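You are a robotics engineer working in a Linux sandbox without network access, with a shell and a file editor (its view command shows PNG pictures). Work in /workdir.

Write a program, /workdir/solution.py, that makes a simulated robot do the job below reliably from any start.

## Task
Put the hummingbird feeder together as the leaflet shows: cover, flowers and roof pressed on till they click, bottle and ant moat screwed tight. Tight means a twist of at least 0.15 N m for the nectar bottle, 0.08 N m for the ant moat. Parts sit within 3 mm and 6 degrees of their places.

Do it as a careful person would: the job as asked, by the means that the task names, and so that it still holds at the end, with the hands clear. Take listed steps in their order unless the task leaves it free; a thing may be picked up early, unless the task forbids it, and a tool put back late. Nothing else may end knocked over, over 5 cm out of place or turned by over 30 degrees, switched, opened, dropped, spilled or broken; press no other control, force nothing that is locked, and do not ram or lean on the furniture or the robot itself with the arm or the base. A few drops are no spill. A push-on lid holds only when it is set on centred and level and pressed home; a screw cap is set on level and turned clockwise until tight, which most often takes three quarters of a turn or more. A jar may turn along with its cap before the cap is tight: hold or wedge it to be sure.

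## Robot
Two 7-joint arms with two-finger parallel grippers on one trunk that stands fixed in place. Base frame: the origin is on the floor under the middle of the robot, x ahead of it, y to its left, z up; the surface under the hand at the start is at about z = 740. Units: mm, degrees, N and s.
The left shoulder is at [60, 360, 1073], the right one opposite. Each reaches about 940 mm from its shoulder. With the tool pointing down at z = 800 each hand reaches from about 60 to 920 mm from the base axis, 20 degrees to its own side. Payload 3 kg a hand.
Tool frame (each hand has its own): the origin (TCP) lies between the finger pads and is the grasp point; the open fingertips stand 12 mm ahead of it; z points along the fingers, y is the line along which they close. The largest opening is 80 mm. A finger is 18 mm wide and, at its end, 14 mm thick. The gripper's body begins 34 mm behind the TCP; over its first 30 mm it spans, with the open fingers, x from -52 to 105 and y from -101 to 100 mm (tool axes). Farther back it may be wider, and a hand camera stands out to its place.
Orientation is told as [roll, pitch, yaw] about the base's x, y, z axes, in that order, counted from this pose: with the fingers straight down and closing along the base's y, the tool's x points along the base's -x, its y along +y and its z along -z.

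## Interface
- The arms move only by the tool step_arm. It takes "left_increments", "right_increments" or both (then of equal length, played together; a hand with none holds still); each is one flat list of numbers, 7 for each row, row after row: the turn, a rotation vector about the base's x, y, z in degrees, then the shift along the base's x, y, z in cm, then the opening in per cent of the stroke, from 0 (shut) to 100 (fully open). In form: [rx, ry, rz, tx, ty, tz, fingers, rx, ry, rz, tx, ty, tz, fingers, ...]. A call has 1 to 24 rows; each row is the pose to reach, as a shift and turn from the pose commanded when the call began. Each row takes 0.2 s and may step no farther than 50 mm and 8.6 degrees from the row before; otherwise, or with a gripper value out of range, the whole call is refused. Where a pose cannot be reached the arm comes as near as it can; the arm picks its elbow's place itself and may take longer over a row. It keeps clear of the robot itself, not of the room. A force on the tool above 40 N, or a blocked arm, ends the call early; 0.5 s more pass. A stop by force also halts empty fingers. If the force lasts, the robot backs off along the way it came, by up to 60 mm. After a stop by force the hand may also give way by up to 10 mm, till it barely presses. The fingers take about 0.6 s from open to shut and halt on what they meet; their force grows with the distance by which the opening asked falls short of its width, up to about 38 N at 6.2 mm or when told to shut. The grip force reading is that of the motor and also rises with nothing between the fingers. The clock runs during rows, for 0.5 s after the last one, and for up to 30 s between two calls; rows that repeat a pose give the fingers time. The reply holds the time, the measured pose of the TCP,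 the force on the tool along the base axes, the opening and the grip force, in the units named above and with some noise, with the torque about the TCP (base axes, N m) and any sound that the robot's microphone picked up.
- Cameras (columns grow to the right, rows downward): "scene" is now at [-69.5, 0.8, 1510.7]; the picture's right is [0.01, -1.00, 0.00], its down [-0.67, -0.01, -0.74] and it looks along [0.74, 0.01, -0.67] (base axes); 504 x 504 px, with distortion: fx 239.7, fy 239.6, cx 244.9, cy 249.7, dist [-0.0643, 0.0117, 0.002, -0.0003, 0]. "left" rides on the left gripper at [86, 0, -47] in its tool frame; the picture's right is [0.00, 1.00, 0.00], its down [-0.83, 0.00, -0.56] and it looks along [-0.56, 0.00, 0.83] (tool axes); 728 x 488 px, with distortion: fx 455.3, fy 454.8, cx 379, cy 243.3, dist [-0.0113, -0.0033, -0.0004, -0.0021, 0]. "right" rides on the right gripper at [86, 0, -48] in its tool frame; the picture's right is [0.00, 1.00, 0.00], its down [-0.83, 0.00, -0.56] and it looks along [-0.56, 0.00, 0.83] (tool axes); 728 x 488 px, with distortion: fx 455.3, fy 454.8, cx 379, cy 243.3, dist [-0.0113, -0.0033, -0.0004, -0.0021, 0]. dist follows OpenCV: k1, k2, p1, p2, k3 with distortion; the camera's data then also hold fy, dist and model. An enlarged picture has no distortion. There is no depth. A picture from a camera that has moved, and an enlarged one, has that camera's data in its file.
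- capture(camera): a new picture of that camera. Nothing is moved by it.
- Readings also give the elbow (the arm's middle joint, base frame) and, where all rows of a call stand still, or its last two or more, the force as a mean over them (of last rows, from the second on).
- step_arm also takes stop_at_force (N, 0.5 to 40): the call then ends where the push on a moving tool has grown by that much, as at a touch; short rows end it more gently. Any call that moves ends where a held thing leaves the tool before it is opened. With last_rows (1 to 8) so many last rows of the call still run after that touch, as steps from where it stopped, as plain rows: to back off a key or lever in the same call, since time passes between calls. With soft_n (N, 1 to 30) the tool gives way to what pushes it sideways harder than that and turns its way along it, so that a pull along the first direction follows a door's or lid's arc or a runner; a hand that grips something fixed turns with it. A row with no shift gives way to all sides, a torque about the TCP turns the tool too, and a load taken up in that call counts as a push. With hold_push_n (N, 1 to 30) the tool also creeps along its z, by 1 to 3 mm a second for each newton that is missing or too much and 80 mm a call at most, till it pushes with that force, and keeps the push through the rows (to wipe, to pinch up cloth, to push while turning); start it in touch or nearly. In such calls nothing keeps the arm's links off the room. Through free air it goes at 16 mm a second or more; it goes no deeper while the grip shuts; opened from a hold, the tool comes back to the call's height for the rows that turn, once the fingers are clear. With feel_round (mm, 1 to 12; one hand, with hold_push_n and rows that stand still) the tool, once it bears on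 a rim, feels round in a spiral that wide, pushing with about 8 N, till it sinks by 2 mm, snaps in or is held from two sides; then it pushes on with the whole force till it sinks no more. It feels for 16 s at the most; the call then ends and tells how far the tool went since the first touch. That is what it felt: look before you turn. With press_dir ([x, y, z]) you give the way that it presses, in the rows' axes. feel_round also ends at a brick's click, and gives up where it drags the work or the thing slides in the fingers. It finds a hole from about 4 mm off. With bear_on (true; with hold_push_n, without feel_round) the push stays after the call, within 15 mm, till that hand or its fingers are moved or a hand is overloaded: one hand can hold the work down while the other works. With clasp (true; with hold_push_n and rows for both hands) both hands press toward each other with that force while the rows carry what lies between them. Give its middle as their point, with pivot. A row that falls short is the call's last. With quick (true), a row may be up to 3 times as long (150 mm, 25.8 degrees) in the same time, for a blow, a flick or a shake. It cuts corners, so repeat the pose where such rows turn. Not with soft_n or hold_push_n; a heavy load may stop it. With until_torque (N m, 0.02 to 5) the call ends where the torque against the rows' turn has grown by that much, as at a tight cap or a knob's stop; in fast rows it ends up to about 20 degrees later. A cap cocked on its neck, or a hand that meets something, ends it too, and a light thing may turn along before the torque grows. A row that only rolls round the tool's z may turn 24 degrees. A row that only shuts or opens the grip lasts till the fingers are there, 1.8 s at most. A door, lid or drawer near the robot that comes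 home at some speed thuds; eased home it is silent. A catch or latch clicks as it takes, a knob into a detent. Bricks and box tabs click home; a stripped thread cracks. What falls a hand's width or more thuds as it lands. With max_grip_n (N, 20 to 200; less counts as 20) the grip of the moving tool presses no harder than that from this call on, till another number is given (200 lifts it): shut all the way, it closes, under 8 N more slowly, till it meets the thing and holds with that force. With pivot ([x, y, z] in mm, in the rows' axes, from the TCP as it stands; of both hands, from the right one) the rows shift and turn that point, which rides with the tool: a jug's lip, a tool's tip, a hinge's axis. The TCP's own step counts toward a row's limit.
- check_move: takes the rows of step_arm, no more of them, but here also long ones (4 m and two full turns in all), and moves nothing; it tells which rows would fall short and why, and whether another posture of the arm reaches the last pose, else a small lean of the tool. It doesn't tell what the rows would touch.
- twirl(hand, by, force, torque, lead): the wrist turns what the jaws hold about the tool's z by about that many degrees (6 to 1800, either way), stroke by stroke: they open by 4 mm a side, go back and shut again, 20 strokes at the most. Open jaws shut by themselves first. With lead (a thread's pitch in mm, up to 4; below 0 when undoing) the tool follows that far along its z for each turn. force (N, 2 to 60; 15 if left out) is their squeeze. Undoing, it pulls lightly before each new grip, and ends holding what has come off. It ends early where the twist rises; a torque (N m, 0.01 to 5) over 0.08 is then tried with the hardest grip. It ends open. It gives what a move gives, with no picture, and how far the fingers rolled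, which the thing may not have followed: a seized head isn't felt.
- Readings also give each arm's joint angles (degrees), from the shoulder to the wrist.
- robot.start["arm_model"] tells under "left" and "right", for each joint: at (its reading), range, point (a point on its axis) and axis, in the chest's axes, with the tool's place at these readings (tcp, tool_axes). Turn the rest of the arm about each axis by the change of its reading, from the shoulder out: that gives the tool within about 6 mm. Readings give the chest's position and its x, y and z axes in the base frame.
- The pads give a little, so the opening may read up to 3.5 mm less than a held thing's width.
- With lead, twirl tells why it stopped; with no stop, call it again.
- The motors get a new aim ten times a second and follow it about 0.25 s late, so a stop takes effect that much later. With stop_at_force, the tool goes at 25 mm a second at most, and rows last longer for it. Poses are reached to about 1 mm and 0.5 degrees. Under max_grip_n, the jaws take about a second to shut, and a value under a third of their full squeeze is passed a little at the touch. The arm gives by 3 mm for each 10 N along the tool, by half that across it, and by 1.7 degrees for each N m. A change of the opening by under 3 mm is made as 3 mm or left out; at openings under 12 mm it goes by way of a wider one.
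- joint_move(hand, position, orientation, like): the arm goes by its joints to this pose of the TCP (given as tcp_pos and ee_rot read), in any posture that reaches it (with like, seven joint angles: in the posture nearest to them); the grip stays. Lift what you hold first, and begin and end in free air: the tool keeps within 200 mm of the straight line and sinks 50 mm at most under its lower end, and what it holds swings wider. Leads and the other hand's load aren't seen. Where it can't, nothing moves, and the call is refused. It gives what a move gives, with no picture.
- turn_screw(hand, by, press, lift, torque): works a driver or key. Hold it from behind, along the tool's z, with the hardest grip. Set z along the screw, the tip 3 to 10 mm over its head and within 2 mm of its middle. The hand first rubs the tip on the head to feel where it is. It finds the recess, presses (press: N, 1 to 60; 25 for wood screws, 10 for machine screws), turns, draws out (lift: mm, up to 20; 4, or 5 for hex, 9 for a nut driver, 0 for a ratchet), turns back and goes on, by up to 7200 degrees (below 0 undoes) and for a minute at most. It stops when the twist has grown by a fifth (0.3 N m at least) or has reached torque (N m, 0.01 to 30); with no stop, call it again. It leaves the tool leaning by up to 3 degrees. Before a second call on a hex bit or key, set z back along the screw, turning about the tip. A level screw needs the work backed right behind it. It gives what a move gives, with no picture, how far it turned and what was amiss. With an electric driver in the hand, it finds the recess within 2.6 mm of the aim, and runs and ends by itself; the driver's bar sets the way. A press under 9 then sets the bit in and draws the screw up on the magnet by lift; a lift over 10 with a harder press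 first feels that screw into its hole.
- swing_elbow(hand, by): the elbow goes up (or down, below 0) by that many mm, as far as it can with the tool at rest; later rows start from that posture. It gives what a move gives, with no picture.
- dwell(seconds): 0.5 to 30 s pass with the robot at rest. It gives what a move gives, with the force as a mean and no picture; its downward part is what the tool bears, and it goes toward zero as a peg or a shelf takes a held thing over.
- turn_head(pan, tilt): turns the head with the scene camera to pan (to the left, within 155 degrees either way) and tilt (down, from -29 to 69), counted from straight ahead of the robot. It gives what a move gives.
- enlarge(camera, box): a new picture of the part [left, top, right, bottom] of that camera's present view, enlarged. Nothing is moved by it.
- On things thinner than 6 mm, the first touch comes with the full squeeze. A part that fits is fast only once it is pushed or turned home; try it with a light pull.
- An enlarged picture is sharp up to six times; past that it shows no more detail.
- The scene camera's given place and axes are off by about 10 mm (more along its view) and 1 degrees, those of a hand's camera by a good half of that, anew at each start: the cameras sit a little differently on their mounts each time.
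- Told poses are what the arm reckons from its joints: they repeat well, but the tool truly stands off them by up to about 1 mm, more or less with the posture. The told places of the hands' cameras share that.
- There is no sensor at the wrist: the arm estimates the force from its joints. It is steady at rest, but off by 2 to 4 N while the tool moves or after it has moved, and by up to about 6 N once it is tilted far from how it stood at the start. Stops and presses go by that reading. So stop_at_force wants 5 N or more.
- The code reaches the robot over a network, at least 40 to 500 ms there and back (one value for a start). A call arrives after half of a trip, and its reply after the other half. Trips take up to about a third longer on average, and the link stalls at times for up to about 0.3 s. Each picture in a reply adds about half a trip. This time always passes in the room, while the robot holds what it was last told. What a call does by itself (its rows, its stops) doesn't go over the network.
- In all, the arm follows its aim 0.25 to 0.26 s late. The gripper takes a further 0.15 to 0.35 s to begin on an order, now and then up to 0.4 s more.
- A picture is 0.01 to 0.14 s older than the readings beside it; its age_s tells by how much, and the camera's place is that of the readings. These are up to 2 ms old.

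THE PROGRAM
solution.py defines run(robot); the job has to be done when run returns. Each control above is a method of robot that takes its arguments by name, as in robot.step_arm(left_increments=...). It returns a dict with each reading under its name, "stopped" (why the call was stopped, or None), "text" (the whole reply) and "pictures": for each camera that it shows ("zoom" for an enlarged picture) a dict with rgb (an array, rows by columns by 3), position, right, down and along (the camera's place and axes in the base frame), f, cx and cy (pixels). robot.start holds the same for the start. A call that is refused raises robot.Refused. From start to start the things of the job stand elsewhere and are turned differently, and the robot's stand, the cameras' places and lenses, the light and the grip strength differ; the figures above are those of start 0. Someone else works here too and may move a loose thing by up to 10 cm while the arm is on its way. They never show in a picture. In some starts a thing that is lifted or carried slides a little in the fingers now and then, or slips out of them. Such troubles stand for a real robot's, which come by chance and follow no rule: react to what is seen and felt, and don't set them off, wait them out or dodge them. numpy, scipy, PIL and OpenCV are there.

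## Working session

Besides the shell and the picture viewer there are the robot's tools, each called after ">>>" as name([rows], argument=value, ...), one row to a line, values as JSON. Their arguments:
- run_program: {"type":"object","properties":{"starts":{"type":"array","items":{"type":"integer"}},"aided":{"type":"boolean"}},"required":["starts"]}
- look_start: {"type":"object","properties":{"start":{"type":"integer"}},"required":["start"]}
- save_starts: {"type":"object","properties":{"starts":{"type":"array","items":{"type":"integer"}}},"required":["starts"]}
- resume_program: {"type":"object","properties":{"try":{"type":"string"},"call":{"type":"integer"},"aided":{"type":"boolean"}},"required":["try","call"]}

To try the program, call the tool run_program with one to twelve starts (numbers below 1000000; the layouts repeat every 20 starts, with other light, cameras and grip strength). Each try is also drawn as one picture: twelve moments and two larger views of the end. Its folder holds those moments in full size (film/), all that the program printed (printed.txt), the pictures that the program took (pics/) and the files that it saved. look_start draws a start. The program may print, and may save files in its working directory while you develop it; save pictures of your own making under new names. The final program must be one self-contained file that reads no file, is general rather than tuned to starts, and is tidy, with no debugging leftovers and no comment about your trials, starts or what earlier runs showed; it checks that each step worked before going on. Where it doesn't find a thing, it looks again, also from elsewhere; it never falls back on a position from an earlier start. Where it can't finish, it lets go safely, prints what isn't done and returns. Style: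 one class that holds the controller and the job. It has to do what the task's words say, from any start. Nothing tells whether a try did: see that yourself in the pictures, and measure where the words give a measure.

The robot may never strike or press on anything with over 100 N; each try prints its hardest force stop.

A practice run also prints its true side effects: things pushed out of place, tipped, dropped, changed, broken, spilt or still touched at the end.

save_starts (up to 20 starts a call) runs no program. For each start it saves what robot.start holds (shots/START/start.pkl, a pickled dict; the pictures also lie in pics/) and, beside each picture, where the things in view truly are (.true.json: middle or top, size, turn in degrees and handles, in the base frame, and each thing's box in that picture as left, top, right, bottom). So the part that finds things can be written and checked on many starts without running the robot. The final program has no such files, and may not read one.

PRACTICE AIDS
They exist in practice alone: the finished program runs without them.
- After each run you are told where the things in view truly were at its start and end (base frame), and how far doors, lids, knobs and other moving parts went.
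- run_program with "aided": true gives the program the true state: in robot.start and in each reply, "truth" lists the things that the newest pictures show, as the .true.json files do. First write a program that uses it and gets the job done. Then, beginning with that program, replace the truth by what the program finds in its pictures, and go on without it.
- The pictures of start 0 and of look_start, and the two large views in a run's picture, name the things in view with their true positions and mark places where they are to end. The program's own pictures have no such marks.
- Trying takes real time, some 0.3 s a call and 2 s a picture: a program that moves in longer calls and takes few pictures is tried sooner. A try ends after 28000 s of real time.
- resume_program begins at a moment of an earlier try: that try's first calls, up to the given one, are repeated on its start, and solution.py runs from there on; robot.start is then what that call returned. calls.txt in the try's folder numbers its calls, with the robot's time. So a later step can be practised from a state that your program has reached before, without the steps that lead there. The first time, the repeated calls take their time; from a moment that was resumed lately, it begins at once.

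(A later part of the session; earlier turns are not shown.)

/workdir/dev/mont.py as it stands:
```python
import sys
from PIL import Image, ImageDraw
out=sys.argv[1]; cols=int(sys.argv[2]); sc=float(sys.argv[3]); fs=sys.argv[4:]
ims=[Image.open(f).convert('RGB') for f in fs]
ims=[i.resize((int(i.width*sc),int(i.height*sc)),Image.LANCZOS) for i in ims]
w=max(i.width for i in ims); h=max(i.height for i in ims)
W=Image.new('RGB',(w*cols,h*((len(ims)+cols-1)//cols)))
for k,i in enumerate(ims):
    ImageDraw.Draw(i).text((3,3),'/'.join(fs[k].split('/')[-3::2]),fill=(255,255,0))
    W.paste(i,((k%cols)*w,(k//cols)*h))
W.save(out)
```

>>> run_program(starts=[17,0,4,10], aided=true)

```text
start 17: the program ran to its end; ended at 499 s after 213 calls; force stops 0; side effects: none; picture: runs/021_start17/film.png
truly, at the start (base frame, mm): feeder basin middle [581.0, 138.0, 757.0], turned -156.0 degrees; perch ring middle [611.0, 507.0, 757.0], turned -98.0 degrees; neck washer middle [521.0, 373.0, 754.0], turned -98.0 degrees; feeder cover middle [663.0, -51.0, 762.0], turned -90.0 degrees; feeder flower middle [536.0, -14.0, 759.0], turned -90.0 degrees; feeder flower middle [524.0, -92.0, 756.0], turned -13.0 degrees; feeder flower middle [379.0, -22.0, 752.0], turned 154.0 degrees; feeder flower middle [523.0, -193.0, 756.0], turned 13.0 degrees; feeder flower middle [535.0, -238.0, 759.0], turned 2.0 degrees; nectar bottle middle [677.0, -161.0, 808.0], turned -90.0 degrees; copper roof middle [645.0, 356.0, 769.0], turned -98.0 degrees; ant moat middle [617.0, -231.0, 775.0], turned -90.0 degrees; flower tray middle [617.0, -126.0, 751.0], turned -90.0 degrees; perch tray middle [604.0, 462.0, 748.0], turned -98.0 degrees
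truly, at the end (base frame, mm): feeder basin middle [424.0, 161.0, 757.0], turned 79.0 degrees; perch ring middle [426.0, 160.0, 756.0], turned -137.0 degrees; neck washer middle [521.0, 373.0, 754.0], turned -98.0 degrees; feeder cover middle [424.0, 161.0, 786.0], turned -91.0 degrees; feeder flower middle [412.0, 199.0, 788.0], turned -57.0 degrees; feeder flower middle [412.0, 123.0, 788.0], turned 13.0 degrees; feeder flower middle [457.0, 184.0, 788.0], turned 124.0 degrees; feeder flower middle [575.0, -228.0, 758.0], turned 42.0 degrees; feeder flower middle [384.0, 161.0, 788.0], turned -21.0 degrees; nectar bottle middle [677.0, -161.0, 808.0], turned -90.0 degrees; copper roof middle [645.0, 356.0, 769.0], turned -98.0 degrees; ant moat middle [617.0, -231.0, 775.0], turned -90.0 degrees; yellow t-shirt middle [560.0, 802.0, 762.0], its own corners (two of the hem, then the upper outer ends) [[583.0, 751.0, 743.0], [554.0, 806.0, 742.0], [622.0, 834.0, 741.0], [445.0, 758.0, 741.0]], the middle of its top edge [525.0, 847.0, 742.0], 22% lying open; perch tray middle [604.0, 462.0, 748.0], turned -98.0 degrees
Trying again: the basin stops 8.8 mm over its place.
Trying again: the basin stops 6.5 mm over its place.
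Trying again: the basin stops 6.4 mm over its place.
Trying again: the flower is not where it was seen.
Trying again: the flower is not where it was seen.
Trying again: there is no way to take hold of the flower.
Trying again: there is no way to take hold of the flower.
Trying again: there is no way to take hold of the flower.
Trying again: there is no way to take hold of the flower.
Trying again: there is no way to take hold of the flower.
Trying again: there is no way to take hold of the flower.
Not done: flower 5, washer, bottle, roof, ant moat

start 0: the program ran to its end; ended at 284 s after 134 calls; force stops 0; side effects: feeder flower is still touched; picture: runs/021_start0/film.png
truly, at the start (base frame, mm): feeder basin middle [689.0, 187.0, 757.0], turned -169.0 degrees; perch ring middle [701.0, 520.0, 757.0], turned -78.0 degrees; neck washer middle [662.0, 364.0, 754.0], turned -78.0 degrees; feeder cover middle [769.0, -64.0, 762.0], turned -96.0 degrees; feeder flower middle [647.0, -13.0, 759.0], turned -96.0 degrees; feeder flower middle [659.0, -88.0, 756.0], turned 50.0 degrees; feeder flower middle [518.0, -128.0, 752.0], turned -80.0 degrees; feeder flower middle [471.0, -43.0, 752.0], turned -101.0 degrees; feeder flower middle [623.0, -236.0, 759.0], turned -4.0 degrees; nectar bottle middle [772.0, -175.0, 808.0], turned -96.0 degrees; copper roof middle [784.0, 389.0, 769.0], turned -78.0 degrees; ant moat middle [705.0, -238.0, 775.0], turned -96.0 degrees; perch tray middle [710.0, 476.0, 748.0], turned -78.0 degrees; flower tray middle [716.0, -133.0, 751.0], turned -96.0 degrees
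truly, at the end (base frame, mm): feeder basin middle [453.0, 123.0, 757.0], turned 62.0 degrees; perch ring middle [453.0, 123.0, 756.0], turned -129.0 degrees; neck washer middle [662.0, 364.0, 754.0], turned -78.0 degrees; feeder cover middle [453.0, 123.0, 786.0], turned -45.0 degrees; feeder flower middle [647.0, -13.0, 759.0], turned -96.0 degrees; feeder flower middle [659.0, -88.0, 756.0], turned 50.0 degrees; feeder flower middle [380.0, -520.0, 1043.0], turned -162.0 degrees; feeder flower middle [471.0, -43.0, 752.0], turned -101.0 degrees; feeder flower middle [623.0, -236.0, 759.0], turned -4.0 degrees; nectar bottle middle [772.0, -175.0, 808.0], turned -96.0 degrees; copper roof middle [784.0, 389.0, 769.0], turned -78.0 degrees; ant moat middle [705.0, -238.0, 775.0], turned -96.0 degrees; yellow t-shirt middle [660.0, 802.0, 762.0], its own corners (two of the hem, then the upper outer ends) [[683.0, 751.0, 743.0], [654.0, 806.0, 742.0], [722.0, 834.0, 741.0], [545.0, 758.0, 741.0]], the middle of its top edge [625.0, 847.0, 742.0], 22% lying open
Trying again: the flower stops 9.1 mm over its place.
Trying again: the flower stops 9.0 mm over its place.
Trying again: the flower stops 9.0 mm over its place.
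Trying again: the flower stops 9.3 mm over its place.
Trying again: the flower stops 8.8 mm over its place.
Trying again: the flower stops 9.2 mm over its place.
Trying again: the flower stops 7.9 mm over its place.
Not done: flower 1, flower 2, flower 3, flower 4, flower 5, washer, bottle, roof, ant moat

start 4: the program ran to its end; ended at 223 s after 83 calls; force stops 0; side effects: feeder perch is still touched; picture: runs/021_start4/film.png
truly, at the start (base frame, mm): feeder basin middle [765.0, 192.0, 757.0], turned 100.0 degrees; perch ring middle [740.0, 530.0, 757.0], turned -91.0 degrees; neck washer middle [668.0, 386.0, 754.0], turned -91.0 degrees; feeder cover middle [764.0, -51.0, 762.0], turned -89.0 degrees; feeder flower middle [636.0, -16.0, 759.0], turned -89.0 degrees; feeder flower middle [528.0, -60.0, 752.0], turned -70.0 degrees; feeder flower middle [606.0, -123.0, 756.0], turned -156.0 degrees; feeder flower middle [652.0, -155.0, 755.0], turned 5.0 degrees; feeder flower middle [641.0, -240.0, 759.0], turned 3.0 degrees; nectar bottle middle [781.0, -161.0, 808.0], turned -89.0 degrees; copper roof middle [793.0, 384.0, 769.0], turned -91.0 degrees; ant moat middle [722.0, -232.0, 775.0], turned -89.0 degrees; flower tray middle [720.0, -127.0, 751.0], turned -89.0 degrees
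truly, at the end (base frame, mm): feeder basin middle [461.0, 90.0, 757.0], turned -38.0 degrees; perch ring middle [380.0, 684.0, 1038.0], turned -53.0 degrees; neck washer middle [668.0, 386.0, 754.0], turned -91.0 degrees; feeder cover middle [764.0, -51.0, 762.0], turned -89.0 degrees; feeder flower middle [636.0, -16.0, 759.0], turned -89.0 degrees; feeder flower middle [528.0, -60.0, 752.0], turned -70.0 degrees; feeder flower middle [606.0, -123.0, 756.0], turned -156.0 degrees; feeder flower middle [652.0, -155.0, 755.0], turned 5.0 degrees; feeder flower middle [641.0, -240.0, 759.0], turned 3.0 degrees; nectar bottle middle [781.0, -161.0, 808.0], turned -89.0 degrees; copper roof middle [793.0, 384.0, 769.0], turned -91.0 degrees; ant moat middle [722.0, -232.0, 775.0], turned -89.0 degrees; yellow t-shirt middle [660.0, 802.0, 762.0], its own corners (two of the hem, then the upper outer ends) [[683.0, 751.0, 743.0], [654.0, 806.0, 742.0], [722.0, 834.0, 741.0], [545.0, 758.0, 741.0]], the middle of its top edge [625.0, 847.0, 742.0], 22% lying open
Trying again: the ring stops 15.7 mm over its place.
Trying again: the ring stops 13.2 mm over its place.
Trying again: there is no way to set the ring on.
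Trying again: there is no way to set the ring on.
Trying again: there is no way to set the ring on.
Trying again: there is no way to set the ring on.
Trying again: there is no way to set the ring on.
Not done: perch ring, cover, flower 1, flower 2, flower 3, flower 4, flower 5, washer, bottle, roof, ant moat

start 10: the program ran to its end; ended at 152 s after 68 calls; force stops 0; side effects: feeder basin is still touched; picture: runs/021_start10/film.png
truly, at the start (base frame, mm): feeder basin middle [605.0, 176.0, 757.0], turned -7.0 degrees; perch ring middle [681.0, 519.0, 757.0], turned -86.0 degrees; neck washer middle [622.0, 370.0, 754.0], turned -86.0 degrees; feeder cover middle [705.0, -55.0, 762.0], turned -90.0 degrees; feeder flower middle [578.0, -18.0, 759.0], turned -90.0 degrees; feeder flower middle [474.0, -106.0, 752.0], turned -36.0 degrees; feeder flower middle [511.0, -37.0, 751.0], turned -37.0 degrees; feeder flower middle [605.0, -116.0, 755.0], turned -43.0 degrees; feeder flower middle [578.0, -242.0, 759.0], turned 2.0 degrees; nectar bottle middle [720.0, -165.0, 808.0], turned -90.0 degrees; copper roof middle [747.0, 379.0, 769.0], turned -86.0 degrees; ant moat middle [660.0, -235.0, 775.0], turned -90.0 degrees; flower tray middle [660.0, -130.0, 751.0], turned -90.0 degrees; perch tray middle [684.0, 475.0, 748.0], turned -86.0 degrees; feeder leaflet middle [955.0, 206.0, 873.0], turned -96.0 degrees
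truly, at the end (base frame, mm): feeder basin middle [380.0, 547.0, 1037.0], turned -63.0 degrees; perch ring middle [681.0, 519.0, 757.0], turned -86.0 degrees; neck washer middle [622.0, 370.0, 754.0], turned -86.0 degrees; feeder cover middle [705.0, -55.0, 762.0], turned -90.0 degrees; feeder flower middle [578.0, -18.0, 759.0], turned -90.0 degrees; feeder flower middle [474.0, -106.0, 752.0], turned -36.0 degrees; feeder flower middle [511.0, -37.0, 751.0], turned -37.0 degrees; feeder flower middle [578.0, -242.0, 759.0], turned 2.0 degrees; nectar bottle middle [720.0, -165.0, 808.0], turned -90.0 degrees; copper roof middle [747.0, 379.0, 769.0], turned -86.0 degrees; ant moat middle [660.0, -235.0, 775.0], turned -90.0 degrees; yellow t-shirt middle [610.0, 802.0, 762.0], its own corners (two of the hem, then the upper outer ends) [[633.0, 751.0, 743.0], [604.0, 806.0, 742.0], [672.0, 834.0, 741.0], [495.0, 758.0, 741.0]], the middle of its top edge [575.0, 847.0, 742.0], 22% lying open
Trying again: the basin stops 9.5 mm over its place.
Trying again: the basin stops 9.1 mm over its place.
Trying again: the basin stops 8.7 mm over its place.
Trying again: the basin stops 9.3 mm over its place.
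Trying again: the basin stops 8.8 mm over its place.
Trying again: the basin stops 9.7 mm over its place.
Trying again: the basin stops 9.0 mm over its place.
Not done: basin, perch ring, cover, flower 1, flower 2, flower 3, flower 4, flower 5, washer, bottle, roof, ant moat
```

```bash
cd /workdir; for s in 10 17; do echo == $s; grep -v " new \|observe\|plan " runs/021_start$s/log.txt | cut -c1-210 | sed -n '9,32p'; done; grep -n "step_arm" runs/021_start10/calls.txt | sed -n '20,22p' | cut -c1-700
```

```text
== 10
  66.7 c18   mount [-1.9 -3.4 -2.4] basin [604.8 174.5 740.3] T0.0 y0 m0.93 ERR [-0.2 -1.5  0.3] trueT0 y-7
  66.7 c18   site [420. 110. 740.]
  69.7 c20    LOOK 8 left [560.5 206.4 878.6] tw116 sl0 j7 47.7 cpu62
  71.8 c22    LOOK 9 left [561.  205.9 802.4] tw116 sl0 j7 40.3 cpu63
  76.4 c24    ARM left {'stop_at_force': 7} [560.6, 205.8, 768.0] [-0.1, -0.1, 54.2] F [1.1, -0.1, -0.1] M [-0.04, 0.23, 0.09] w 26.4 []
  77.9 c25    ARM left {} [560.7, 205.8, 768.0] [-0.1, -0.1, 54.2] F [1.0, -0.1, 0.0] M [-0.02, 0.24, 0.09] w 2.0 []
  83.9 c28    LOOK 10 left [471.8 126.9 825.5] tw2 sl0 j7 -55.9 cpu63
  83.9 c28    held basin [420.1 109.9 804. ] T5.1 y-126 m0.76 ERR [-1.3  1.4  5.9] trueT0 y-135 change [-0.  -0.1  6.4] [ 4.  -3.2 -0. ]
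  88.9 c30    ARM left {'stop_at_force': 7} [473.0, 124.4, 772.1] [-0.4, 4.7, -72.1] F [0.7, 0.2, 0.6] M [-0.37, 0.23, 0.02] w 2.3 ['stopped in row 8 (left hand): touch']
  90.6 c31    ARM left {'stop_at_force': 7} [472.9, 124.6, 771.3] [-0.2, 4.5, -72.0] F [-0.8, 1.4, 2.1] M [-0.21, 0.06, -0.01] w 2.3 ['stopped in row 5 (left hand): touch']
  90.6 c31    RAISE deliver RuntimeError('the basin stops 9.5 mm over its place')
  93.5 c34    LOOK 11 left [472.8 119.6 819.2] tw-1 sl6 j7 -52.2 cpu63
  93.5 c34    held basin [419.6 110.2 796.3] T1.0 y-132 m0.78 ERR [-0.6 -0.   6.3] trueT5 y-141 change [-0.2  0.1 -0.8] [ 0.4  0.3 -0. ]
  98.6 c36    ARM left {'stop_at_force': 7} [473.7, 119.6, 771.4] [-0.4, 4.7, -78.5] F [0.6, 0.7, -1.2] M [-0.1, 0.28, 0.11] w 2.3 ['stopped in row 8 (left hand): touch']
 100.2 c37    ARM left {'stop_at_force': 7} [473.2, 119.5, 771.2] [-0.5, 4.9, -78.5] F [0.0, 0.4, 0.3] M [-0.06, 0.12, -0.03] w 2.3 ['stopped in row 4 (left hand): touch']
 100.2 c37    RAISE deliver RuntimeError('the basin stops 9.1 mm over its place')
 103.0 c40    LOOK 12 left [472.9 119.7 818.9] tw-1 sl5 j7 -52.2 cpu64
 103.0 c40    held basin [419.6 110.3 796.3] T0.3 y-132 m0.78 ERR [-0.5  0.2  5.3] trueT4 y-141 change [-0.1 -0.1 -0.2] [-0.  -0.2 -0. ]
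 108.1 c42    ARM left {'stop_at_force': 7} [473.5, 118.3, 771.4] [-0.3, 5.0, -78.0] F [0.0, 0.2, 1.5] M [-0.06, 0.14, -0.07] w 2.3 ['stopped in row 9 (left hand): touch']
 109.8 c43    ARM left {'stop_at_force': 7} [473.3, 118.4, 771.1] [-0.4, 5.0, -78.1] F [0.6, -2.0, 1.0] M [-0.03, 0.27, -0.07] w 2.3 ['stopped in row 5 (left hand): touch']
 109.8 c43    RAISE deliver RuntimeError('the basin stops 8.7 mm over its place')
 112.6 c46    LOOK 13 left [473.5 118.9 819. ] tw-1 sl6 j7 -51.2 cpu64
 112.6 c46    held basin [420.2 109.6 796.4] T0.4 y-132 m0.79 ERR [-0.9  0.6  5.4] trueT4 y-141 change [ 0.1  0.2 -0. ] [ 0.6 -0.2  0. ]
 117.6 c48    ARM left {'stop_at_force': 7} [474.1, 119.6, 771.6] [-0.5, 5.7, -78.2] F [-0.5, -0.8, 0.3] M [-0.05, 0.09, 0.07] w 2.3 ['stopped in row 8 (left hand): touch']
== 17
  65.5 c18   mount [ 1.2 -2.2 -1.1] basin [581.5 138.1 740.5] T0.0 y-0 m0.90 ERR [0.5 0.1 0.5] trueT0 y-156
  65.5 c18   site [420. 160. 740.]
  68.2 c20    LOOK 8 left [536.7 169.8 878.2] tw121 sl0 j7 55.6 cpu61
  70.2 c22    LOOK 9 left [538.2 170.9 803.1] tw121 sl0 j7 46.4 cpu61
  74.7 c24    ARM left {'stop_at_force': 7} [537.8, 170.5, 768.5] [0.1, 0.0, 54.1] F [-0.2, 0.5, 1.1] M [0.0, -0.09, 0.16] w 26.0 []
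  76.1 c25    ARM left {} [537.8, 170.4, 768.5] [0.1, 0.0, 54.1] F [-0.5, 0.4, 1.3] M [0.04, -0.09, 0.15] w 2.7 []
  82.1 c28    LOOK 10 left [470.7 181.7 825.1] tw2 sl0 j7 -54.3 cpu61
  82.1 c28    held basin [421.6 158.7 797.1] T5.1 y-120 m0.71 ERR [0.3 0.1 6. ] trueT0 y87 change [0.5 1.2 0. ] [ 3.7 -3.6 -0. ]
  87.3 c30    ARM left {'stop_at_force': 7} [470.1, 181.0, 777.8] [0.6, 4.5, -65.9] F [0.0, 1.1, 1.4] M [-0.2, 0.08, 0.03] w 2.0 ['stopped in row 9 (left hand): touch']
  89.0 c31    ARM left {'stop_at_force': 7} [470.5, 180.5, 777.7] [0.5, 4.9, -66.2] F [-1.1, -0.9, 1.8] M [-0.17, -0.13, -0.18] w 2.0 ['stopped in row 5 (left hand): touch']
  89.0 c31    RAISE deliver RuntimeError('the basin stops 8.8 mm over its place')
  91.7 c34    LOOK 11 left [470.9 175.1 825. ] tw-0 sl6 j7 -48.3 cpu62
  91.7 c34    held basin [419.9 159.6 794.2] T1.1 y-126 m0.73 ERR [0.7 0.4 4.2] trueT5 y81 change [ 0.   0.4 -1.5] [ 0.2  0.4 -0. ]
  96.8 c36    ARM left {'stop_at_force': 7} [471.3, 175.2, 777.6] [0.5, 4.9, -72.4] F [-0.7, 1.3, 0.5] M [-0.29, -0.04, -0.15] w 2.0 ['stopped in row 9 (left hand): touch']
  98.6 c37    ARM left {'stop_at_force': 7} [472.1, 175.8, 776.5] [0.3, 4.5, -72.5] F [-1.1, 0.5, 0.4] M [-0.16, 0.05, -0.24] w 2.0 ['stopped in row 6 (left hand): touch']
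  98.6 c37    RAISE deliver RuntimeError('the basin stops 6.5 mm over its place')
 101.3 c40    LOOK 12 left [470.7 175.9 825.9] tw-1 sl6 j7 -48.5 cpu62
 101.3 c40    held basin [419.4 160.  796. ] T0.4 y-126 m0.73 ERR [ 0.5 -0.1  4. ] trueT4 y81 change [0.4 0.3 0.4] [ 0.  -0.5 -0. ]
 106.9 c42    ARM left {'stop_at_force': 7} [470.9, 174.6, 776.5] [0.3, 4.7, -72.1] F [0.4, 0.8, 0.0] M [-0.08, 0.0, -0.08] w 2.0 ['stopped in row 11 (left hand): touch']
 108.4 c43    ARM left {'stop_at_force': 7} [471.2, 174.9, 776.3] [0.4, 5.0, -71.7] F [-0.9, -0.4, 0.9] M [0.0, -0.12, -0.01] w 2.0 ['stopped in row 4 (left hand): touch']
 108.4 c43    RAISE deliver RuntimeError('the basin stops 6.4 mm over its place')
 111.2 c46    LOOK 13 left [470.7 176.5 826.6] tw-1 sl6 j7 -47.2 cpu63
 111.2 c46    held basin [419.2 161.4 796. ] T1.2 y-126 m0.73 ERR [0.4 0.1 4. ] trueT4 y81 change [-0.1 -0.6 -0.2] [-0.9 -0.2  0. ]
 116.5 c48    ARM left {'stop_at_force': 7} [472.4, 175.3, 776.5] [1.4, 4.5, -72.1] F [-0.5, -0.2, 0.6] M [-0.07, 0.14, -0.22] w 2.0 ['stopped in row 10 (left hand): touch']
30:30 88.9 s step_arm
31:31 90.6 s step_arm
32:32 92.3 s step_arm
```

```bash
cd /workdir && grep -v " new " runs/021_start0/log.txt | cut -c1-200 | awk '/plug_in/{f=1} f' | head -34;  grep -v " new " runs/021_start4/log.txt | cut -c1-200 | awk '/lay_in/{f=1} f' | head -24
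```

```text
 203.1 c84  ===== plug_in flower
 203.1 c84    plan right flower [ 521.3 -130.   734.6] T0.0 y28 m0.88 ERR [ 3.3 -2.  -5.4] trueT0 y-80 cost7.5 open40 slant0 pitch0 gz21.4 tw10
 207.4 c86    LOOK 26 right [ 521.6 -130.1  865.3] tw10 sl0 j7 -34.3 cpu82
 207.4 c86    observe True flower [ 517.1 -129.5  739.6] T0.0 y28 m0.91 ERR [-0.9 -1.5 -0.4] trueT0 y-80
 207.4 c86    observe True flower [469.6 -42.5 739.2] T0.0 y7 m0.89 ERR [-1.4  0.5 -0.8] trueT0 y-101
 207.4 c86    plan right flower [ 517.1 -129.5  739.6] T0.0 y28 m0.91 ERR [-0.9 -1.5 -0.4] trueT0 y-80 cost5.6 open40 slant0 pitch0 gz19.4 tw10
 209.8 c88    LOOK 27 right [ 517.1 -129.9  794.3] tw10 sl0 j7 -26.1 cpu83
 209.8 c88    observe True flower [ 517.7 -129.7  740.2] T0.0 y28 m0.90 ERR [-0.3 -1.7  0.2] trueT0 y-80
 209.8 c88    plan right flower [ 517.4 -129.6  740.1] T0.0 y28 m0.90 ERR [-0.6 -1.6  0.1] trueT0 y-80 cost5.6 open40 slant0 pitch0 gz19.4 tw10
 214.4 c90    ARM right {'stop_at_force': 7} [516.9, -129.6, 759.8] [-0.1, -0.1, 82.2] F [1.0, -0.6, 1.2] M [0.2, 0.09, 0.03] w 40.3 []
 215.6 c91    ARM right {} [516.9, -129.6, 759.8] [-0.1, -0.1, 82.2] F [1.1, -0.6, 1.2] M [0.19, 0.12, 0.03] w 28.3 []
 219.5 c94    LOOK 28 right [488.1 126.6 849.8] tw-51 sl0 j7 24.2 cpu84
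 219.5 c94    held flower [488.6 125.9 830.2] T1.3 y-11 m0.78 ERR [-0.1 -1.9  0.2] trueT0 y-119 change [ 0.7 -0.6  0.1] [-0.8  0.8  0. ]
 219.5 c94    feeder True cover [449.1 117.9 768.4] T0.0 y13 m0.94 ERR [-0.9 -2.1  0.4] trueT0 y-47 merit 0.71
 224.3 c96    ARM right {'stop_at_force': 7} [487.6, 126.9, 805.1] [-0.4, -1.1, 42.5] F [0.9, -1.2, 1.1] M [0.24, 0.15, 0.11] w 28.3 ['stopped in row 8 (right hand): touch']
 225.8 c97    ARM right {'stop_at_force': 7} [487.6, 126.9, 805.1] [-0.4, -1.1, 42.5] F [1.2, -0.9, 1.0] M [0.21, 0.17, 0.11] w 28.3 ['stopped in row 5 (right hand): touch']
 225.8 c97    RAISE deliver RuntimeError('the flower stops 9.1 mm over its place')
 229.1 c100    LOOK 29 right [486.5 127.9 849.5] tw-69 sl1 j7 41.7 cpu84
 229.1 c100    held flower [488.  126.9 830. ] T0.6 y-30 m0.80 ERR [-0.1 -1.1 -0. ] trueT1 y-137 change [0.8 0.1 0.1] [ 0.2 -0.6 -0.6]
 229.1 c100    feeder True cover [449.1 118.5 768.4] T0.0 y13 m0.94 ERR [-0.9 -2.5  0.4] trueT0 y-47 merit 0.73
 233.8 c102    ARM right {'stop_at_force': 7} [486.8, 128.9, 805.0] [0.2, -0.7, 19.4] F [0.5, -1.3, 1.9] M [0.12, 0.06, 0.06] w 28.3 ['stopped in row 7 (right hand): touch']
 235.3 c103    ARM right {'stop_at_force': 7} [487.0, 128.5, 805.0] [0.2, -0.7, 19.4] F [0.9, -0.6, 1.0] M [0.05, 0.08, 0.02] w 28.3 ['stopped in row 5 (right hand): touch']
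 235.3 c103    RAISE deliver RuntimeError('the flower stops 9.0 mm over its place')
 238.0 c106    LOOK 30 right [486.2 128.2 849.7] tw-75 sl1 j7 46.1 cpu85
 238.0 c106    held flower [487.8 127.2 830. ] T0.2 y-36 m0.79 ERR [ 0.7 -1.8  0. ] trueT1 y-143 change [ 0.3  0.3 -0.1] [ 0.1 -0.1  0.2]
 238.0 c106    feeder True cover [449.7 119.1 768.4] T0.0 y12 m0.94 ERR [-1.3 -1.9  0.4] trueT0 y-47 merit 0.73
 242.6 c108    ARM right {'stop_at_force': 7} [486.4, 127.2, 805.0] [0.2, -0.7, 18.4] F [1.1, -0.1, 1.6] M [0.0, 0.15, 0.09] w 28.3 ['stopped in row 7 (right hand): touch']
 244.1 c109    ARM right {'stop_at_force': 7} [485.9, 127.3, 805.1] [0.2, -0.7, 18.4] F [1.2, 0.1, 1.8] M [-0.03, 0.2, 0.13] w 28.3 ['stopped in row 4 (right hand): touch']
 244.1 c109    RAISE deliver RuntimeError('the flower stops 9.0 mm over its place')
 246.8 c112    LOOK 31 right [486.2 128.3 850.4] tw-76 sl1 j7 46.2 cpu85
 246.8 c112    held flower [487.5 127.1 830.9] T0.0 y-36 m0.78 ERR [-0.5 -1.9 -0.1] trueT1 y-143 change [-0.1 -0.3  0.2] [-0.3  0.1  0.1]
 246.8 c112    feeder True cover [450.1 119.6 768.5] T0.0 y12 m0.94 ERR [-0.9 -1.4  0.5] trueT0 y-47 merit 0.73
 251.4 c114    ARM right {'stop_at_force': 7} [488.7, 129.6, 805.2] [0.2, -0.7, 18.4] F [0.3, -0.4, 2.2] M [0.09, 0.18, 0.08] w 28.3 ['stopped in row 7 (right hand): touch']
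 252.9 c115    ARM right {'stop_at_force': 7} [488.7, 129.7, 805.2] [0.2, -0.9, 18.3] F [2.8, -0.5, 1.7] M [0.06, 0.34, 0.02] w 28.3 ['stopped in row 5 (right hand): touch']
 147.3 c50  ===== lay_in ring
 147.3 c50    plan left ring [739.1 529.8 754.3] T0.0 y59 m0.86 ERR [-0.9 -0.2  2.8] trueT0 y-91 cost14.9 open14 slant0 pitch0 gz16.0 tw5
 157.3 c52    LOOK 18 left [694.8 457.7 880.7] tw5 sl0 j7 -54.2 cpu74
 157.3 c52    observe True ring [738.9 529.1 754. ] T0.0 y48 m0.82 ERR [-1.1 -0.9  2.5] trueT0 y-91
 157.3 c52    observe True perch tray [739.1 483.9 740.3] T0.0 y-1 m0.64
 157.3 c52    plan left ring [738.9 529.1 754. ] T0.0 y48 m0.82 ERR [-1.1 -0.9  2.5] trueT0 y-91 cost14.4 open14 slant0 pitch0 gz16.0 tw3
 161.0 c54    LOOK 19 left [692.9 457.2 805.3] tw4 sl0 j7 -57.8 cpu75
 161.0 c54    observe True ring [738.6 529.3 753.5] T0.0 y53 m0.86 ERR [-1.4 -0.7  2. ] trueT0 y-91
 161.0 c54    plan left ring [738.8 529.2 753.7] T0.0 y53 m0.86 ERR [-1.2 -0.8  2.2] trueT0 y-91 cost14.4 open14 slant0 pitch0 gz16.0 tw-2
 167.4 c56    ARM left {'stop_at_force': 7} [687.0, 460.7, 769.9] [-0.1, 0.0, -37.3] F [-0.5, 0.8, 0.4] M [-0.1, -0.17, -0.14] w 13.8 []
 168.9 c57    ARM left {} [687.1, 461.4, 770.1] [-0.1, -0.1, -37.2] F [-0.5, 1.1, 0.4] M [-0.15, -0.25, -0.11] w 6.0 []
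 174.7 c60    LOOK 20 left [376.3  81.4 876.2] tw3 sl0 j7 -42.5 cpu77
 174.7 c60    held ring [461.4  76.1 852.4] T8.0 y7 m0.39 ERR [  1.3 -14.1  -5.2] trueT0 y-137 change [ -0.1 -14.6  -7.4] [-8.2  0.7  1. ]
 174.7 c60    feeder True basin [460.4  91.  740.6] T0.0 y-0 m0.80 ERR [-0.6  1.   0.6] trueT0 y-38 merit 0.54
 177.7 c62    LOOK 21 left [375.7  95.1 884.5] tw3 sl8 j7 -34.9 cpu77
 177.7 c62    held ring [459.9  92.7 858.7] T2.2 y6 m0.40 ERR [ -0.  -12.5  -8.8] trueT8 y-138 change [-0.5  1.4 -1.2] [2.2 0.3 0.4]
 177.7 c62    feeder False basin [460.4  91.  740.6] T0.0 y-0 m0.80 ERR [-0.6  1.   0.6] trueT0 y-38 merit 0.41
 181.2 c64    LOOK 22 left [ 443.5  157.3 1017.7] tw-3 sl0 j7 -42.3 cpu78
 181.2 c64    feeder True basin [460.4  90.1 740.6] T0.0 y-0 m0.80 ERR [-0.6  0.1  0.6] trueT0 y-38 merit 0.92
 184.3 c66    LOOK 23 left [375.5  93.9 884.6] tw2 sl6 j7 -37.1 cpu78
 184.3 c66    held ring [457.5  91.1 856.3] T4.9 y5 m0.45 ERR [ -2.1 -12.1 -10.2] trueT6 y-138 change [-2.2  1.9 -3.2] [ 3.   3.8 -1.3]
 184.3 c66    feeder True basin [460.3  90.3 740.6] T0.0 y-0 m0.80 ERR [-0.7  0.3  0.6] trueT0 y-38 merit 0.52
 191.2 c68    ARM left {'stop_at_force': 7} [376.5, 91.7, 789.4] [5.0, 2.5, -83.5] F [0.5, -0.1, 2.1] M [-0.05, -0.09, -0.02] w 6.0 ['stopped in row 10 (left hand): touch']
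 193.1 c69    ARM left {'stop_at_force': 7} [376.2, 91.3, 788.9] [5.1, 2.9, -83.6] F [1.1, 0.0, 1.3] M [-0.11, 0.07, -0.19] w 6.0 ['stopped in row 5 (left hand): touch']
```

```bash
cd /workdir && grep -v " new " runs/021_start0/log.txt | cut -c1-200 | awk '/press_on/{f=1} f' | sed -n '10,22p'; python3 dev/mont.py pics/a.png 2 1 runs/021_start0/v/0{25,28}.jpg runs/021_start4/v/020.jpg runs/021_start10/v/010.jpg
```

```text
 181.5 c73    ARM right {} [768.3, -66.4, 774.9] [0.0, 0.0, 47.7] F [-0.1, -1.1, 3.3] M [0.13, 0.03, 0.17] w 38.4 []
 187.8 c76    LOOK 24 right [450.3 119.4 848.8] tw-0 sl0 j7 -20.5 cpu80
 187.8 c76    held cover [450.2 119.2 818.7] T0.4 y78 m0.94 ERR [ 0.3 -2.9  0.7] trueT0 y-48 change [-0.3 -0.1 -0.3] [0.  0.1 0.1]
 187.8 c76    feeder True basin [450.5 117.8 740.4] T0.0 y-0 m0.71 ERR [ 0.5 -2.2  0.4] trueT0 y58 merit 0.80
 192.9 c78    ARM right {'stop_at_force': 7} [450.4, 118.6, 799.9] [-0.1, -0.2, 95.6] F [1.1, -1.3, 5.3] M [0.25, 0.35, 0.13] w 38.4 []
 192.9 c78   delivered cover [450.5 118.4 769.8] T0.2 y78 m0.94 ERR [  0.5  -3.7 -48.2] trueT0 y-48 over seat [0.1 0.6 1.4]
 195.9 c79    ARM right {'hold_push_n': 29} [451.3, 119.6, 798.9] [-0.3, -0.4, 95.6] F [-3.0, -4.3, 29.2] M [-0.02, 0.32, 0.1] w 38.4 ['heard: snap']
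 199.8 c81   ARM right {} [450.4, 118.2, 800.3] [-0.2, -0.2, 96.1] F [-0.1, -0.7, 0.8] M [0.19, 0.0, 0.01] w 48.3 []
 203.1 c84    LOOK 25 right [449.1 127.4 909.8] tw0 sl0 j7 -23.9 cpu80
 203.1 c84    feeder True cover [449.9 117.9 768.4] T0.2 y79 m0.94 ERR [-0.1 -2.2  0.4] trueT0 y-47 merit 0.88
 203.1 c84   inspect z1.3 cover [449.8 117.8 769.7] T0.1 y13 m0.75 ERR [-0.1 -2.2  1.7] trueT0 y-47
 203.1 c84  ===== plug_in flower
 203.1 c84    plan right flower [ 521.3 -130.   734.6] T0.0 y28 m0.88 ERR [ 3.3 -2.  -5.4] trueT0 y-80 cost7.5 open40 slant0 pitch0 gz21.4 tw10
```

View /workdir/pics/a.png

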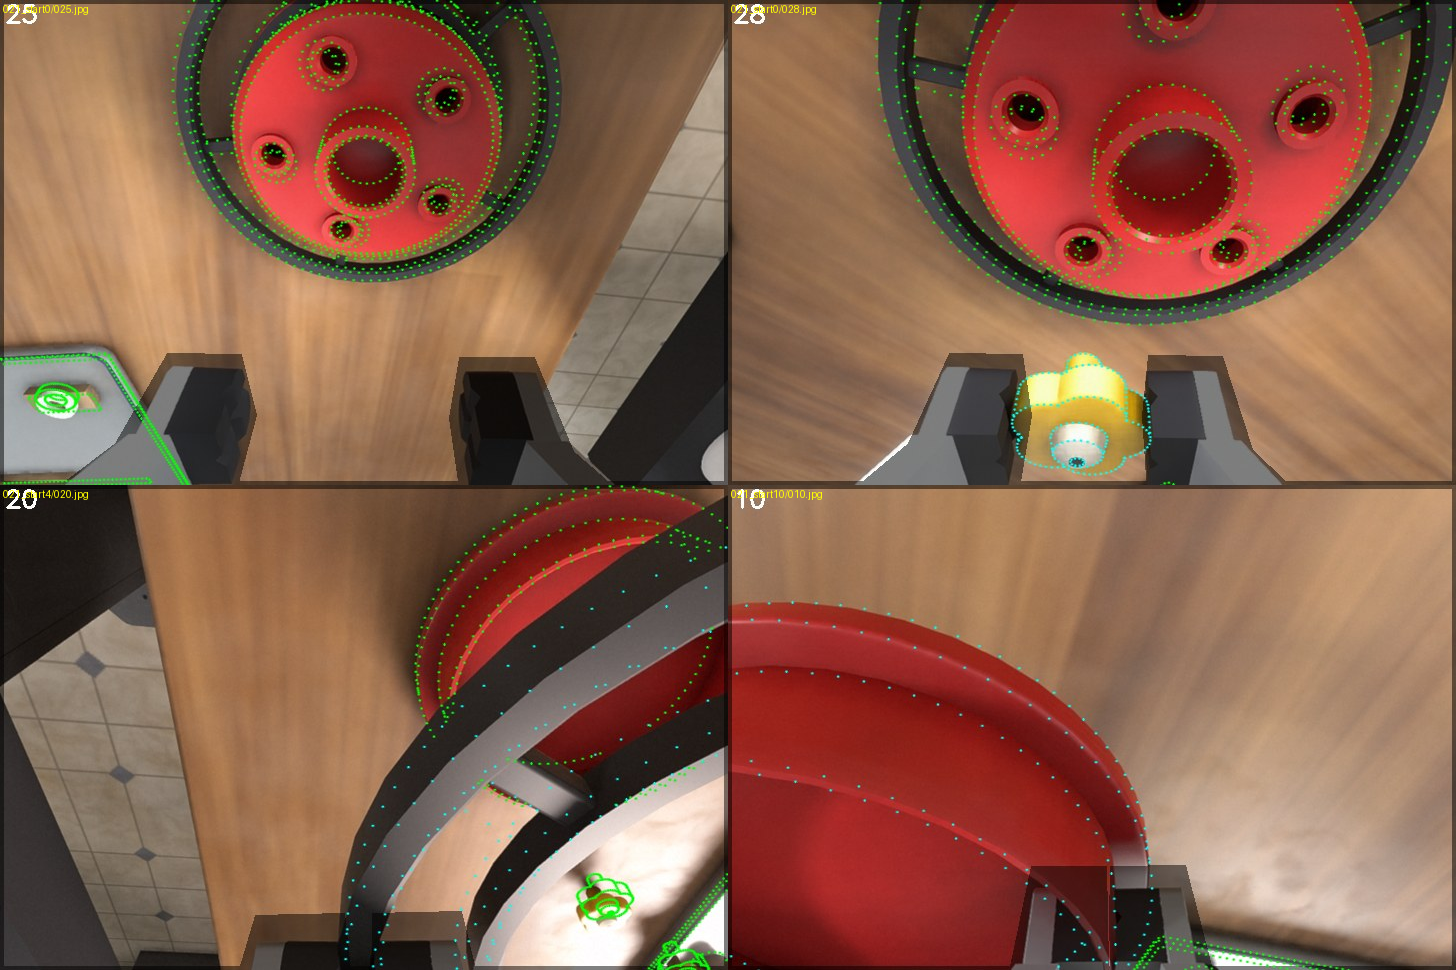

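```bash
cd /workdir && cut -c1-190 runs/021_start17/log.txt | awk '/plug_in/{f++} f>=1' | grep -v "observe True" | sed -n '1,200p' | grep -v "plan \|ARM.*{} " | cut -c1-175
```

```text
 237.5 c102  ===== plug_in flower
 241.2 c104    LOOK 29 left [378.1 -22.2 869.6] tw15 sl0 j7 -33.3 cpu90
 243.5 c106    LOOK 30 left [379.2 -23.2 791.9] tw15 sl0 j7 -35.0 cpu91
 248.2 c108    ARM left {'stop_at_force': 7} [379.0, -23.9, 759.0] [-0.1, 0.1, -80.3] F [-0.4, 0.0, 1.3] M [0.02, 0.22, 0.02] w 40.0 []
 253.6 c112    LOOK 31 left [453.5 183.5 850.5] tw-44 sl1 j7 -91.3 cpu92
 253.6 c112    held flower [454.4 184.  833.3] T3.3 y14 m0.84 ERR [ 0.7 -0.3  1.3] trueT1 y121 change [ 0.8 -0.2  2.6] [-3.   1.7  1.6]
 253.6 c112    feeder True cover [422.9 160.5 768.6] T0.0 y36 m0.86 ERR [0.9 0.5 0.6] trueT0 y-90 merit 0.89
 259.3 c114    ARM left {'stop_at_force': 7} [454.3, 182.0, 795.4] [-0.3, 3.3, -109.9] F [0.7, -0.1, 0.9] M [0.05, 0.2, -0.1] w 28.3 ['heard: snap', 'stopped in row 10 (left h
 259.3 c114   delivered flower [455.6 183.4 778.3] T0.4 y18 m0.84 ERR [  1.5  -1.5 -53.7] trueT1 y121 over seat [ 0.7 -0.4  1.7]
 263.9 c118    LOOK 32 left [451.8 174.8 905.1] tw-37 sl0 j7 -81.2 cpu92
 263.9 c118    feeder True cover [426.3 159.9 768.6] T0.0 y37 m0.86 ERR [0.3 0.9 0.6] trueT0 y-89 merit 0.86
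 263.9 c118   inspect z0.4 flower [458.3 183.4 777. ] T1.1 y89 m0.87 ERR [0.3 0.2 1. ] trueT0 y125
 269.1 c120   ARM left {'stop_at_force': 7} [457.8, 183.2, 813.0] [-0.1, 0.2, -105.8] F [0.3, 0.5, 1.6] M [-0.02, 0.06, 0.0] w 0.0 ['stopped in row 9 (left hand): touch']
 272.4 c123    LOOK 33 left [456.  174.3 905.5] tw-35 sl0 j7 -80.0 cpu93
 272.4 c123    feeder True cover [426.2 160.  768.6] T0.0 y36 m0.86 ERR [0.2 1.  0.6] trueT0 y-89 merit 0.86
 272.4 c123   inspect z0.1 flower [458.1 183.2 776.7] T0.8 y89 m0.87 ERR [0.1 0.1 0.7] trueT0 y125
 272.4 c123  ===== plug_in flower
 276.3 c125    LOOK 34 left [536.8 -12.  874.8] tw-26 sl0 j7 -72.8 cpu94
 279.2 c127    LOOK 35 left [536.  -14.4 800.7] tw-25 sl0 j7 -71.9 cpu96
 284.0 c129    ARM left {'stop_at_force': 7} [536.0, -14.4, 765.9] [-0.1, 0.0, -107.7] F [-0.9, 1.3, 2.0] M [-0.1, 0.09, -0.1] w 40.0 []
 290.0 c133    LOOK 36 left [413.3 197.2 849.9] tw-2 sl0 j7 -47.7 cpu96
 290.0 c133    held flower [413.5 198.5 831.9] T2.2 y55 m0.69 ERR [0.6 0.  0.9] trueT0 y-54 change [1.2 0.6 1.2] [ 1.4 -1.5  0.4]
 290.0 c133    feeder True cover [425.8 159.8 768.6] T0.0 y37 m0.86 ERR [-0.2  0.8  0.6] trueT0 y-89 merit 0.84
 295.5 c135    ARM left {'stop_at_force': 7} [413.6, 197.2, 796.2] [-0.6, -1.8, -72.3] F [-0.6, 1.4, 5.4] M [-0.01, 0.04, -0.08] w 28.4 ['stopped in row 10 (left hand): touch'
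 295.5 c135   delivered flower [413.9 197.8 778.1] T0.1 y54 m0.69 ERR [-44.1  14.8   2.1] trueT0 y125 over seat [0.7 0.6 1.6]
 300.1 c139    LOOK 37 left [415.8 188.1 905.6] tw-2 sl1 j7 -44.2 cpu97
 300.1 c139    feeder True cover [425.5 160.3 768.5] T0.0 y36 m0.86 ERR [-0.5  1.3  0.5] trueT0 y-90 merit 0.79
 300.1 c139   inspect z1.2 flower [413.1 197.3 777.8] T0.4 y53 m0.86 ERR [ 0.1  0.3 -0.2] trueT0 y-55
 305.3 c141   ARM left {'stop_at_force': 7} [413.5, 196.8, 814.1] [0.1, -0.3, -71.8] F [-0.6, 0.8, 2.0] M [-0.18, 0.12, -0.08] w 0.0 ['stopped in row 8 (left hand): touch']
 308.3 c142    ARM left {'hold_push_n': 27} [414.2, 196.7, 812.6] [0.4, -0.3, -71.8] F [-3.1, 3.7, 26.3] M [0.13, 0.07, -0.13] w 0.0 ['heard: snap']
 312.8 c146    LOOK 38 left [416.3 188.7 905.2] tw-1 sl0 j7 -42.9 cpu98
 312.8 c146    feeder True cover [425.9 160.  768.5] T0.0 y36 m0.86 ERR [-0.1  1.   0.5] trueT0 y-90 merit 0.79
 312.8 c146   inspect z-0.0 flower [413.6 197.3 776.5] T0.4 y52 m0.84 ERR [0.5 0.2 0.5] trueT0 y-55
 312.8 c146  ===== plug_in flower
 321.1 c149    LOOK 39 right [ 539.5 -238.2  870.4] tw-4 sl0 j7 -29.0 cpu100
 324.6 c151    LOOK 40 right [ 534.5 -238.   802. ] tw-4 sl0 j7 -20.5 cpu101
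 329.4 c153    ARM right {'stop_at_force': 7} [534.7, -237.7, 767.3] [0.2, 0.0, 56.6] F [0.0, -0.6, 0.8] M [-0.01, 0.11, 0.13] w 40.0 []
 336.0 c157    LOOK 41 right [386.1 159.2 849.8] tw-72 sl1 j7 43.6 cpu102
 336.0 c157    held flower [385.2 159.4 831.4] T1.8 y14 m0.88 ERR [-1.4 -0.5  1.3] trueT0 y-24 change [-0.8  0.4  1. ] [0.1 1.8 1.1]
 336.0 c157    feeder True cover [424.6 159.1 768.6] T0.0 y37 m0.86 ERR [-1.4  0.1  0.6] trueT0 y-90 merit 0.80
 341.8 c159    ARM right {'stop_at_force': 7} [385.8, 159.0, 796.6] [-0.4, -1.8, 35.5] F [-1.3, 0.3, 0.5] M [-0.06, -0.04, -0.03] w 28.1 ['heard: snap', 'stopped in row 10 (ri
 341.8 c159   delivered flower [385.3 159.3 778.1] T0.5 y19 m0.88 ERR [-27.6 -37.7   2.1] trueT0 y-55 over seat [0.2 0.7 1.6]
 346.4 c163    LOOK 42 right [392.2 163.7 905.2] tw-68 sl1 j7 37.3 cpu103
 346.4 c163    feeder True cover [422.6 161.2 768.6] T0.0 y35 m0.86 ERR [-1.4  0.2  0.6] trueT0 y-91 merit 0.82
 346.4 c163   inspect z1.4 flower [382.8 161.9 778. ] T0.5 y88 m0.91 ERR [-1.2 -0.2  2. ] trueT0 y-21
 351.3 c165   ARM right {'stop_at_force': 7} [383.1, 161.7, 813.3] [-0.4, -0.2, 35.1] F [-0.2, 0.2, -0.2] M [-0.26, 0.16, 0.06] w 0.0 ['stopped in row 7 (right hand): touch']
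 354.6 c168    LOOK 43 right [390.6 167.5 905.4] tw-68 sl0 j7 36.4 cpu104
 354.6 c168    feeder True cover [422.4 161.2 768.6] T0.0 y35 m0.86 ERR [-1.6  0.2  0.6] trueT0 y-91 merit 0.82
 354.6 c168   inspect z1.4 flower [382.7 162.  777.9] T0.7 y88 m0.90 ERR [-1.2 -0.1  1.9] trueT0 y-21
 354.6 c168  ===== plug_in flower
 359.0 c170    LOOK 44 right [ 522.6 -193.3  874.3] tw-51 sl0 j7 11.3 cpu105
 362.7 c172    LOOK 45 right [ 521.9 -192.   798.9] tw-33 sl0 j7 3.1 cpu106
 362.7 c172    observe False flower [ 522.6 -192.5  744.7] T0.0 y49 m0.90 ERR [-52.4  35.5  -1.3] trueT90 y42
 362.7 c172    FORGET flower [ 522.6 -192.5  744.7] T0.0 y49 m0.90 ERR [-52.4  35.5  -1.3] trueT90 y42
 362.7 c172    RAISE fetch RuntimeError('the flower is not where it was seen')
 366.8 c175     LOOK 46 right [ 473.2 -222.9  996.5] tw-32 sl0 j7 -20.4 cpu107
 378.1 c177     LOOK 47 right [ 470.1 -167.5  996.8] tw-95 sl0 j7 42.0 cpu115
 393.3 c180     LOOK 48 right [ 574.9 -217.6  996.8] tw94 sl0 j7 -137.9 cpu124
 393.3 c180     new flower [343.9 218.9 745.8] T4.6 y8 m0.69 ERR [-41.1  57.1 -30.3] trueT0 y-21
 407.0 c182    LOOK 49 right [523.1 -91.  878.2] tw3 sl0 j7 -39.0 cpu134
 409.6 c184    LOOK 50 right [524.7 -91.1 802.8] tw1 sl0 j7 -32.7 cpu135
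 414.5 c186    ARM right {'stop_at_force': 7} [524.0, -91.6, 768.2] [0.1, 0.2, 76.5] F [-1.6, -0.3, -0.2] M [0.17, -0.06, -0.06] w 40.0 []
 419.7 c190    LOOK 51 right [409.4 123.6 853.9] tw2 sl0 j7 -31.8 cpu136
 419.7 c190    held flower [409.6 124.5 830.4] T1.2 y45 m0.79 ERR [0.4 0.6 0.4] trueT0 y12 change [ 0.5  0.1 -0.1] [-1.1 -0.4 -1.9]
 419.7 c190    feeder True cover [423.8 160.4 768.6] T0.0 y35 m0.86 ERR [-0.2 -0.6  0.6] trueT0 y-91 merit 0.83
 425.2 c192    ARM right {'stop_at_force': 7} [411.7, 123.0, 801.5] [0.6, -0.8, 102.9] F [0.3, -1.3, 5.8] M [0.11, 0.16, -0.13] w 28.1 []
 425.2 c192   delivered flower [411.5 124.1 778. ] T0.1 y47 m0.79 ERR [ 27.5 -37.9   2. ] trueT0 y-21 over seat [0.4 1.1 1.5]
 430.7 c196    LOOK 52 right [408.1 132.1 905.6] tw3 sl0 j7 -36.1 cpu136
 430.7 c196    feeder True cover [423.6 160.2 768.6] T0.0 y36 m0.86 ERR [-0.4 -0.8  0.6] trueT0 y-91 merit 0.79
 430.7 c196   inspect z2.7 flower [410.8 122.9 779.2] T0.1 y49 m0.89 ERR [-0.2 -0.1  1.2] trueT0 y13
 435.8 c198   ARM right {'stop_at_force': 7} [411.3, 123.1, 814.2] [-0.1, -0.3, 102.3] F [-1.7, -1.3, 5.5] M [0.06, 0.01, -0.12] w 0.0 []
 438.9 c199    ARM right {'hold_push_n': 27} [412.4, 124.4, 812.8] [-0.4, -0.1, 102.3] F [-5.2, -7.1, 27.2] M [0.0, 0.04, 0.09] w 0.0 ['heard: snap']
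 443.3 c203    LOOK 53 right [409.1 132.4 905.7] tw3 sl1 j7 -35.6 cpu137
 443.3 c203    feeder True cover [424.2 159.9 768.6] T0.0 y35 m0.86 ERR [ 0.2 -1.1  0.6] trueT0 y-91 merit 0.82
 443.3 c203   inspect z1.1 flower [411.4 122.6 777.7] T0.2 y50 m0.90 ERR [-0.6 -0.5  1.7] trueT0 y13
 443.3 c203  ===== plug_in flower
 446.8 c205    LOOK 54 right [332.8 221.4 875. ] tw23 sl4 j7 -48.2 cpu138
 446.8 c205    observe False flower [343.9 218.9 745.8] T4.6 y8 m0.69 ERR [-41.1  58.1 -30.3] trueT0 y-21
 446.8 c205    FORGET flower [343.9 218.9 745.8] T4.6 y8 m0.69 ERR [-41.1  58.1 -30.3] trueT0 y-21
 446.8 c205    RAISE fetch RuntimeError('the flower is not where it was seen')
 450.8 c208     LOOK 55 right [380.9 176.3 998.1] tw28 sl0 j7 -62.1 cpu139
 463.3 c210     LOOK 56 right [287.7 200.6 997.7] tw-94 sl0 j7 54.9 cpu147
 463.3 c210     new flower [489.6 188.4 746.4] T3.8 y11 m0.94 ERR [ 31.8   4.4 -29.6] trueT0 y124
 463.3 c210     RAISE plan_pick RuntimeError('there is no way to take hold of the flower')
 477.0 c211     RAISE plan_pick RuntimeError('there is no way to take hold of the flower')
 481.9 c212     RAISE plan_pick RuntimeError('there is no way to take hold of the flower')
 481.9 c212     RAISE plan_pick RuntimeError('there is no way to take hold of the flower')
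 481.9 c212     RAISE plan_pick RuntimeError('there is no way to take hold of the flower')
 481.9 c212     RAISE plan_pick RuntimeError('there is no way to take hold of the flower')
```

```bash
cd /workdir && python3 dev/mont.py pics/a.png 2 1 runs/021_start17/v/0{44,45,46,48}.jpg
```

```text
(no output)
```

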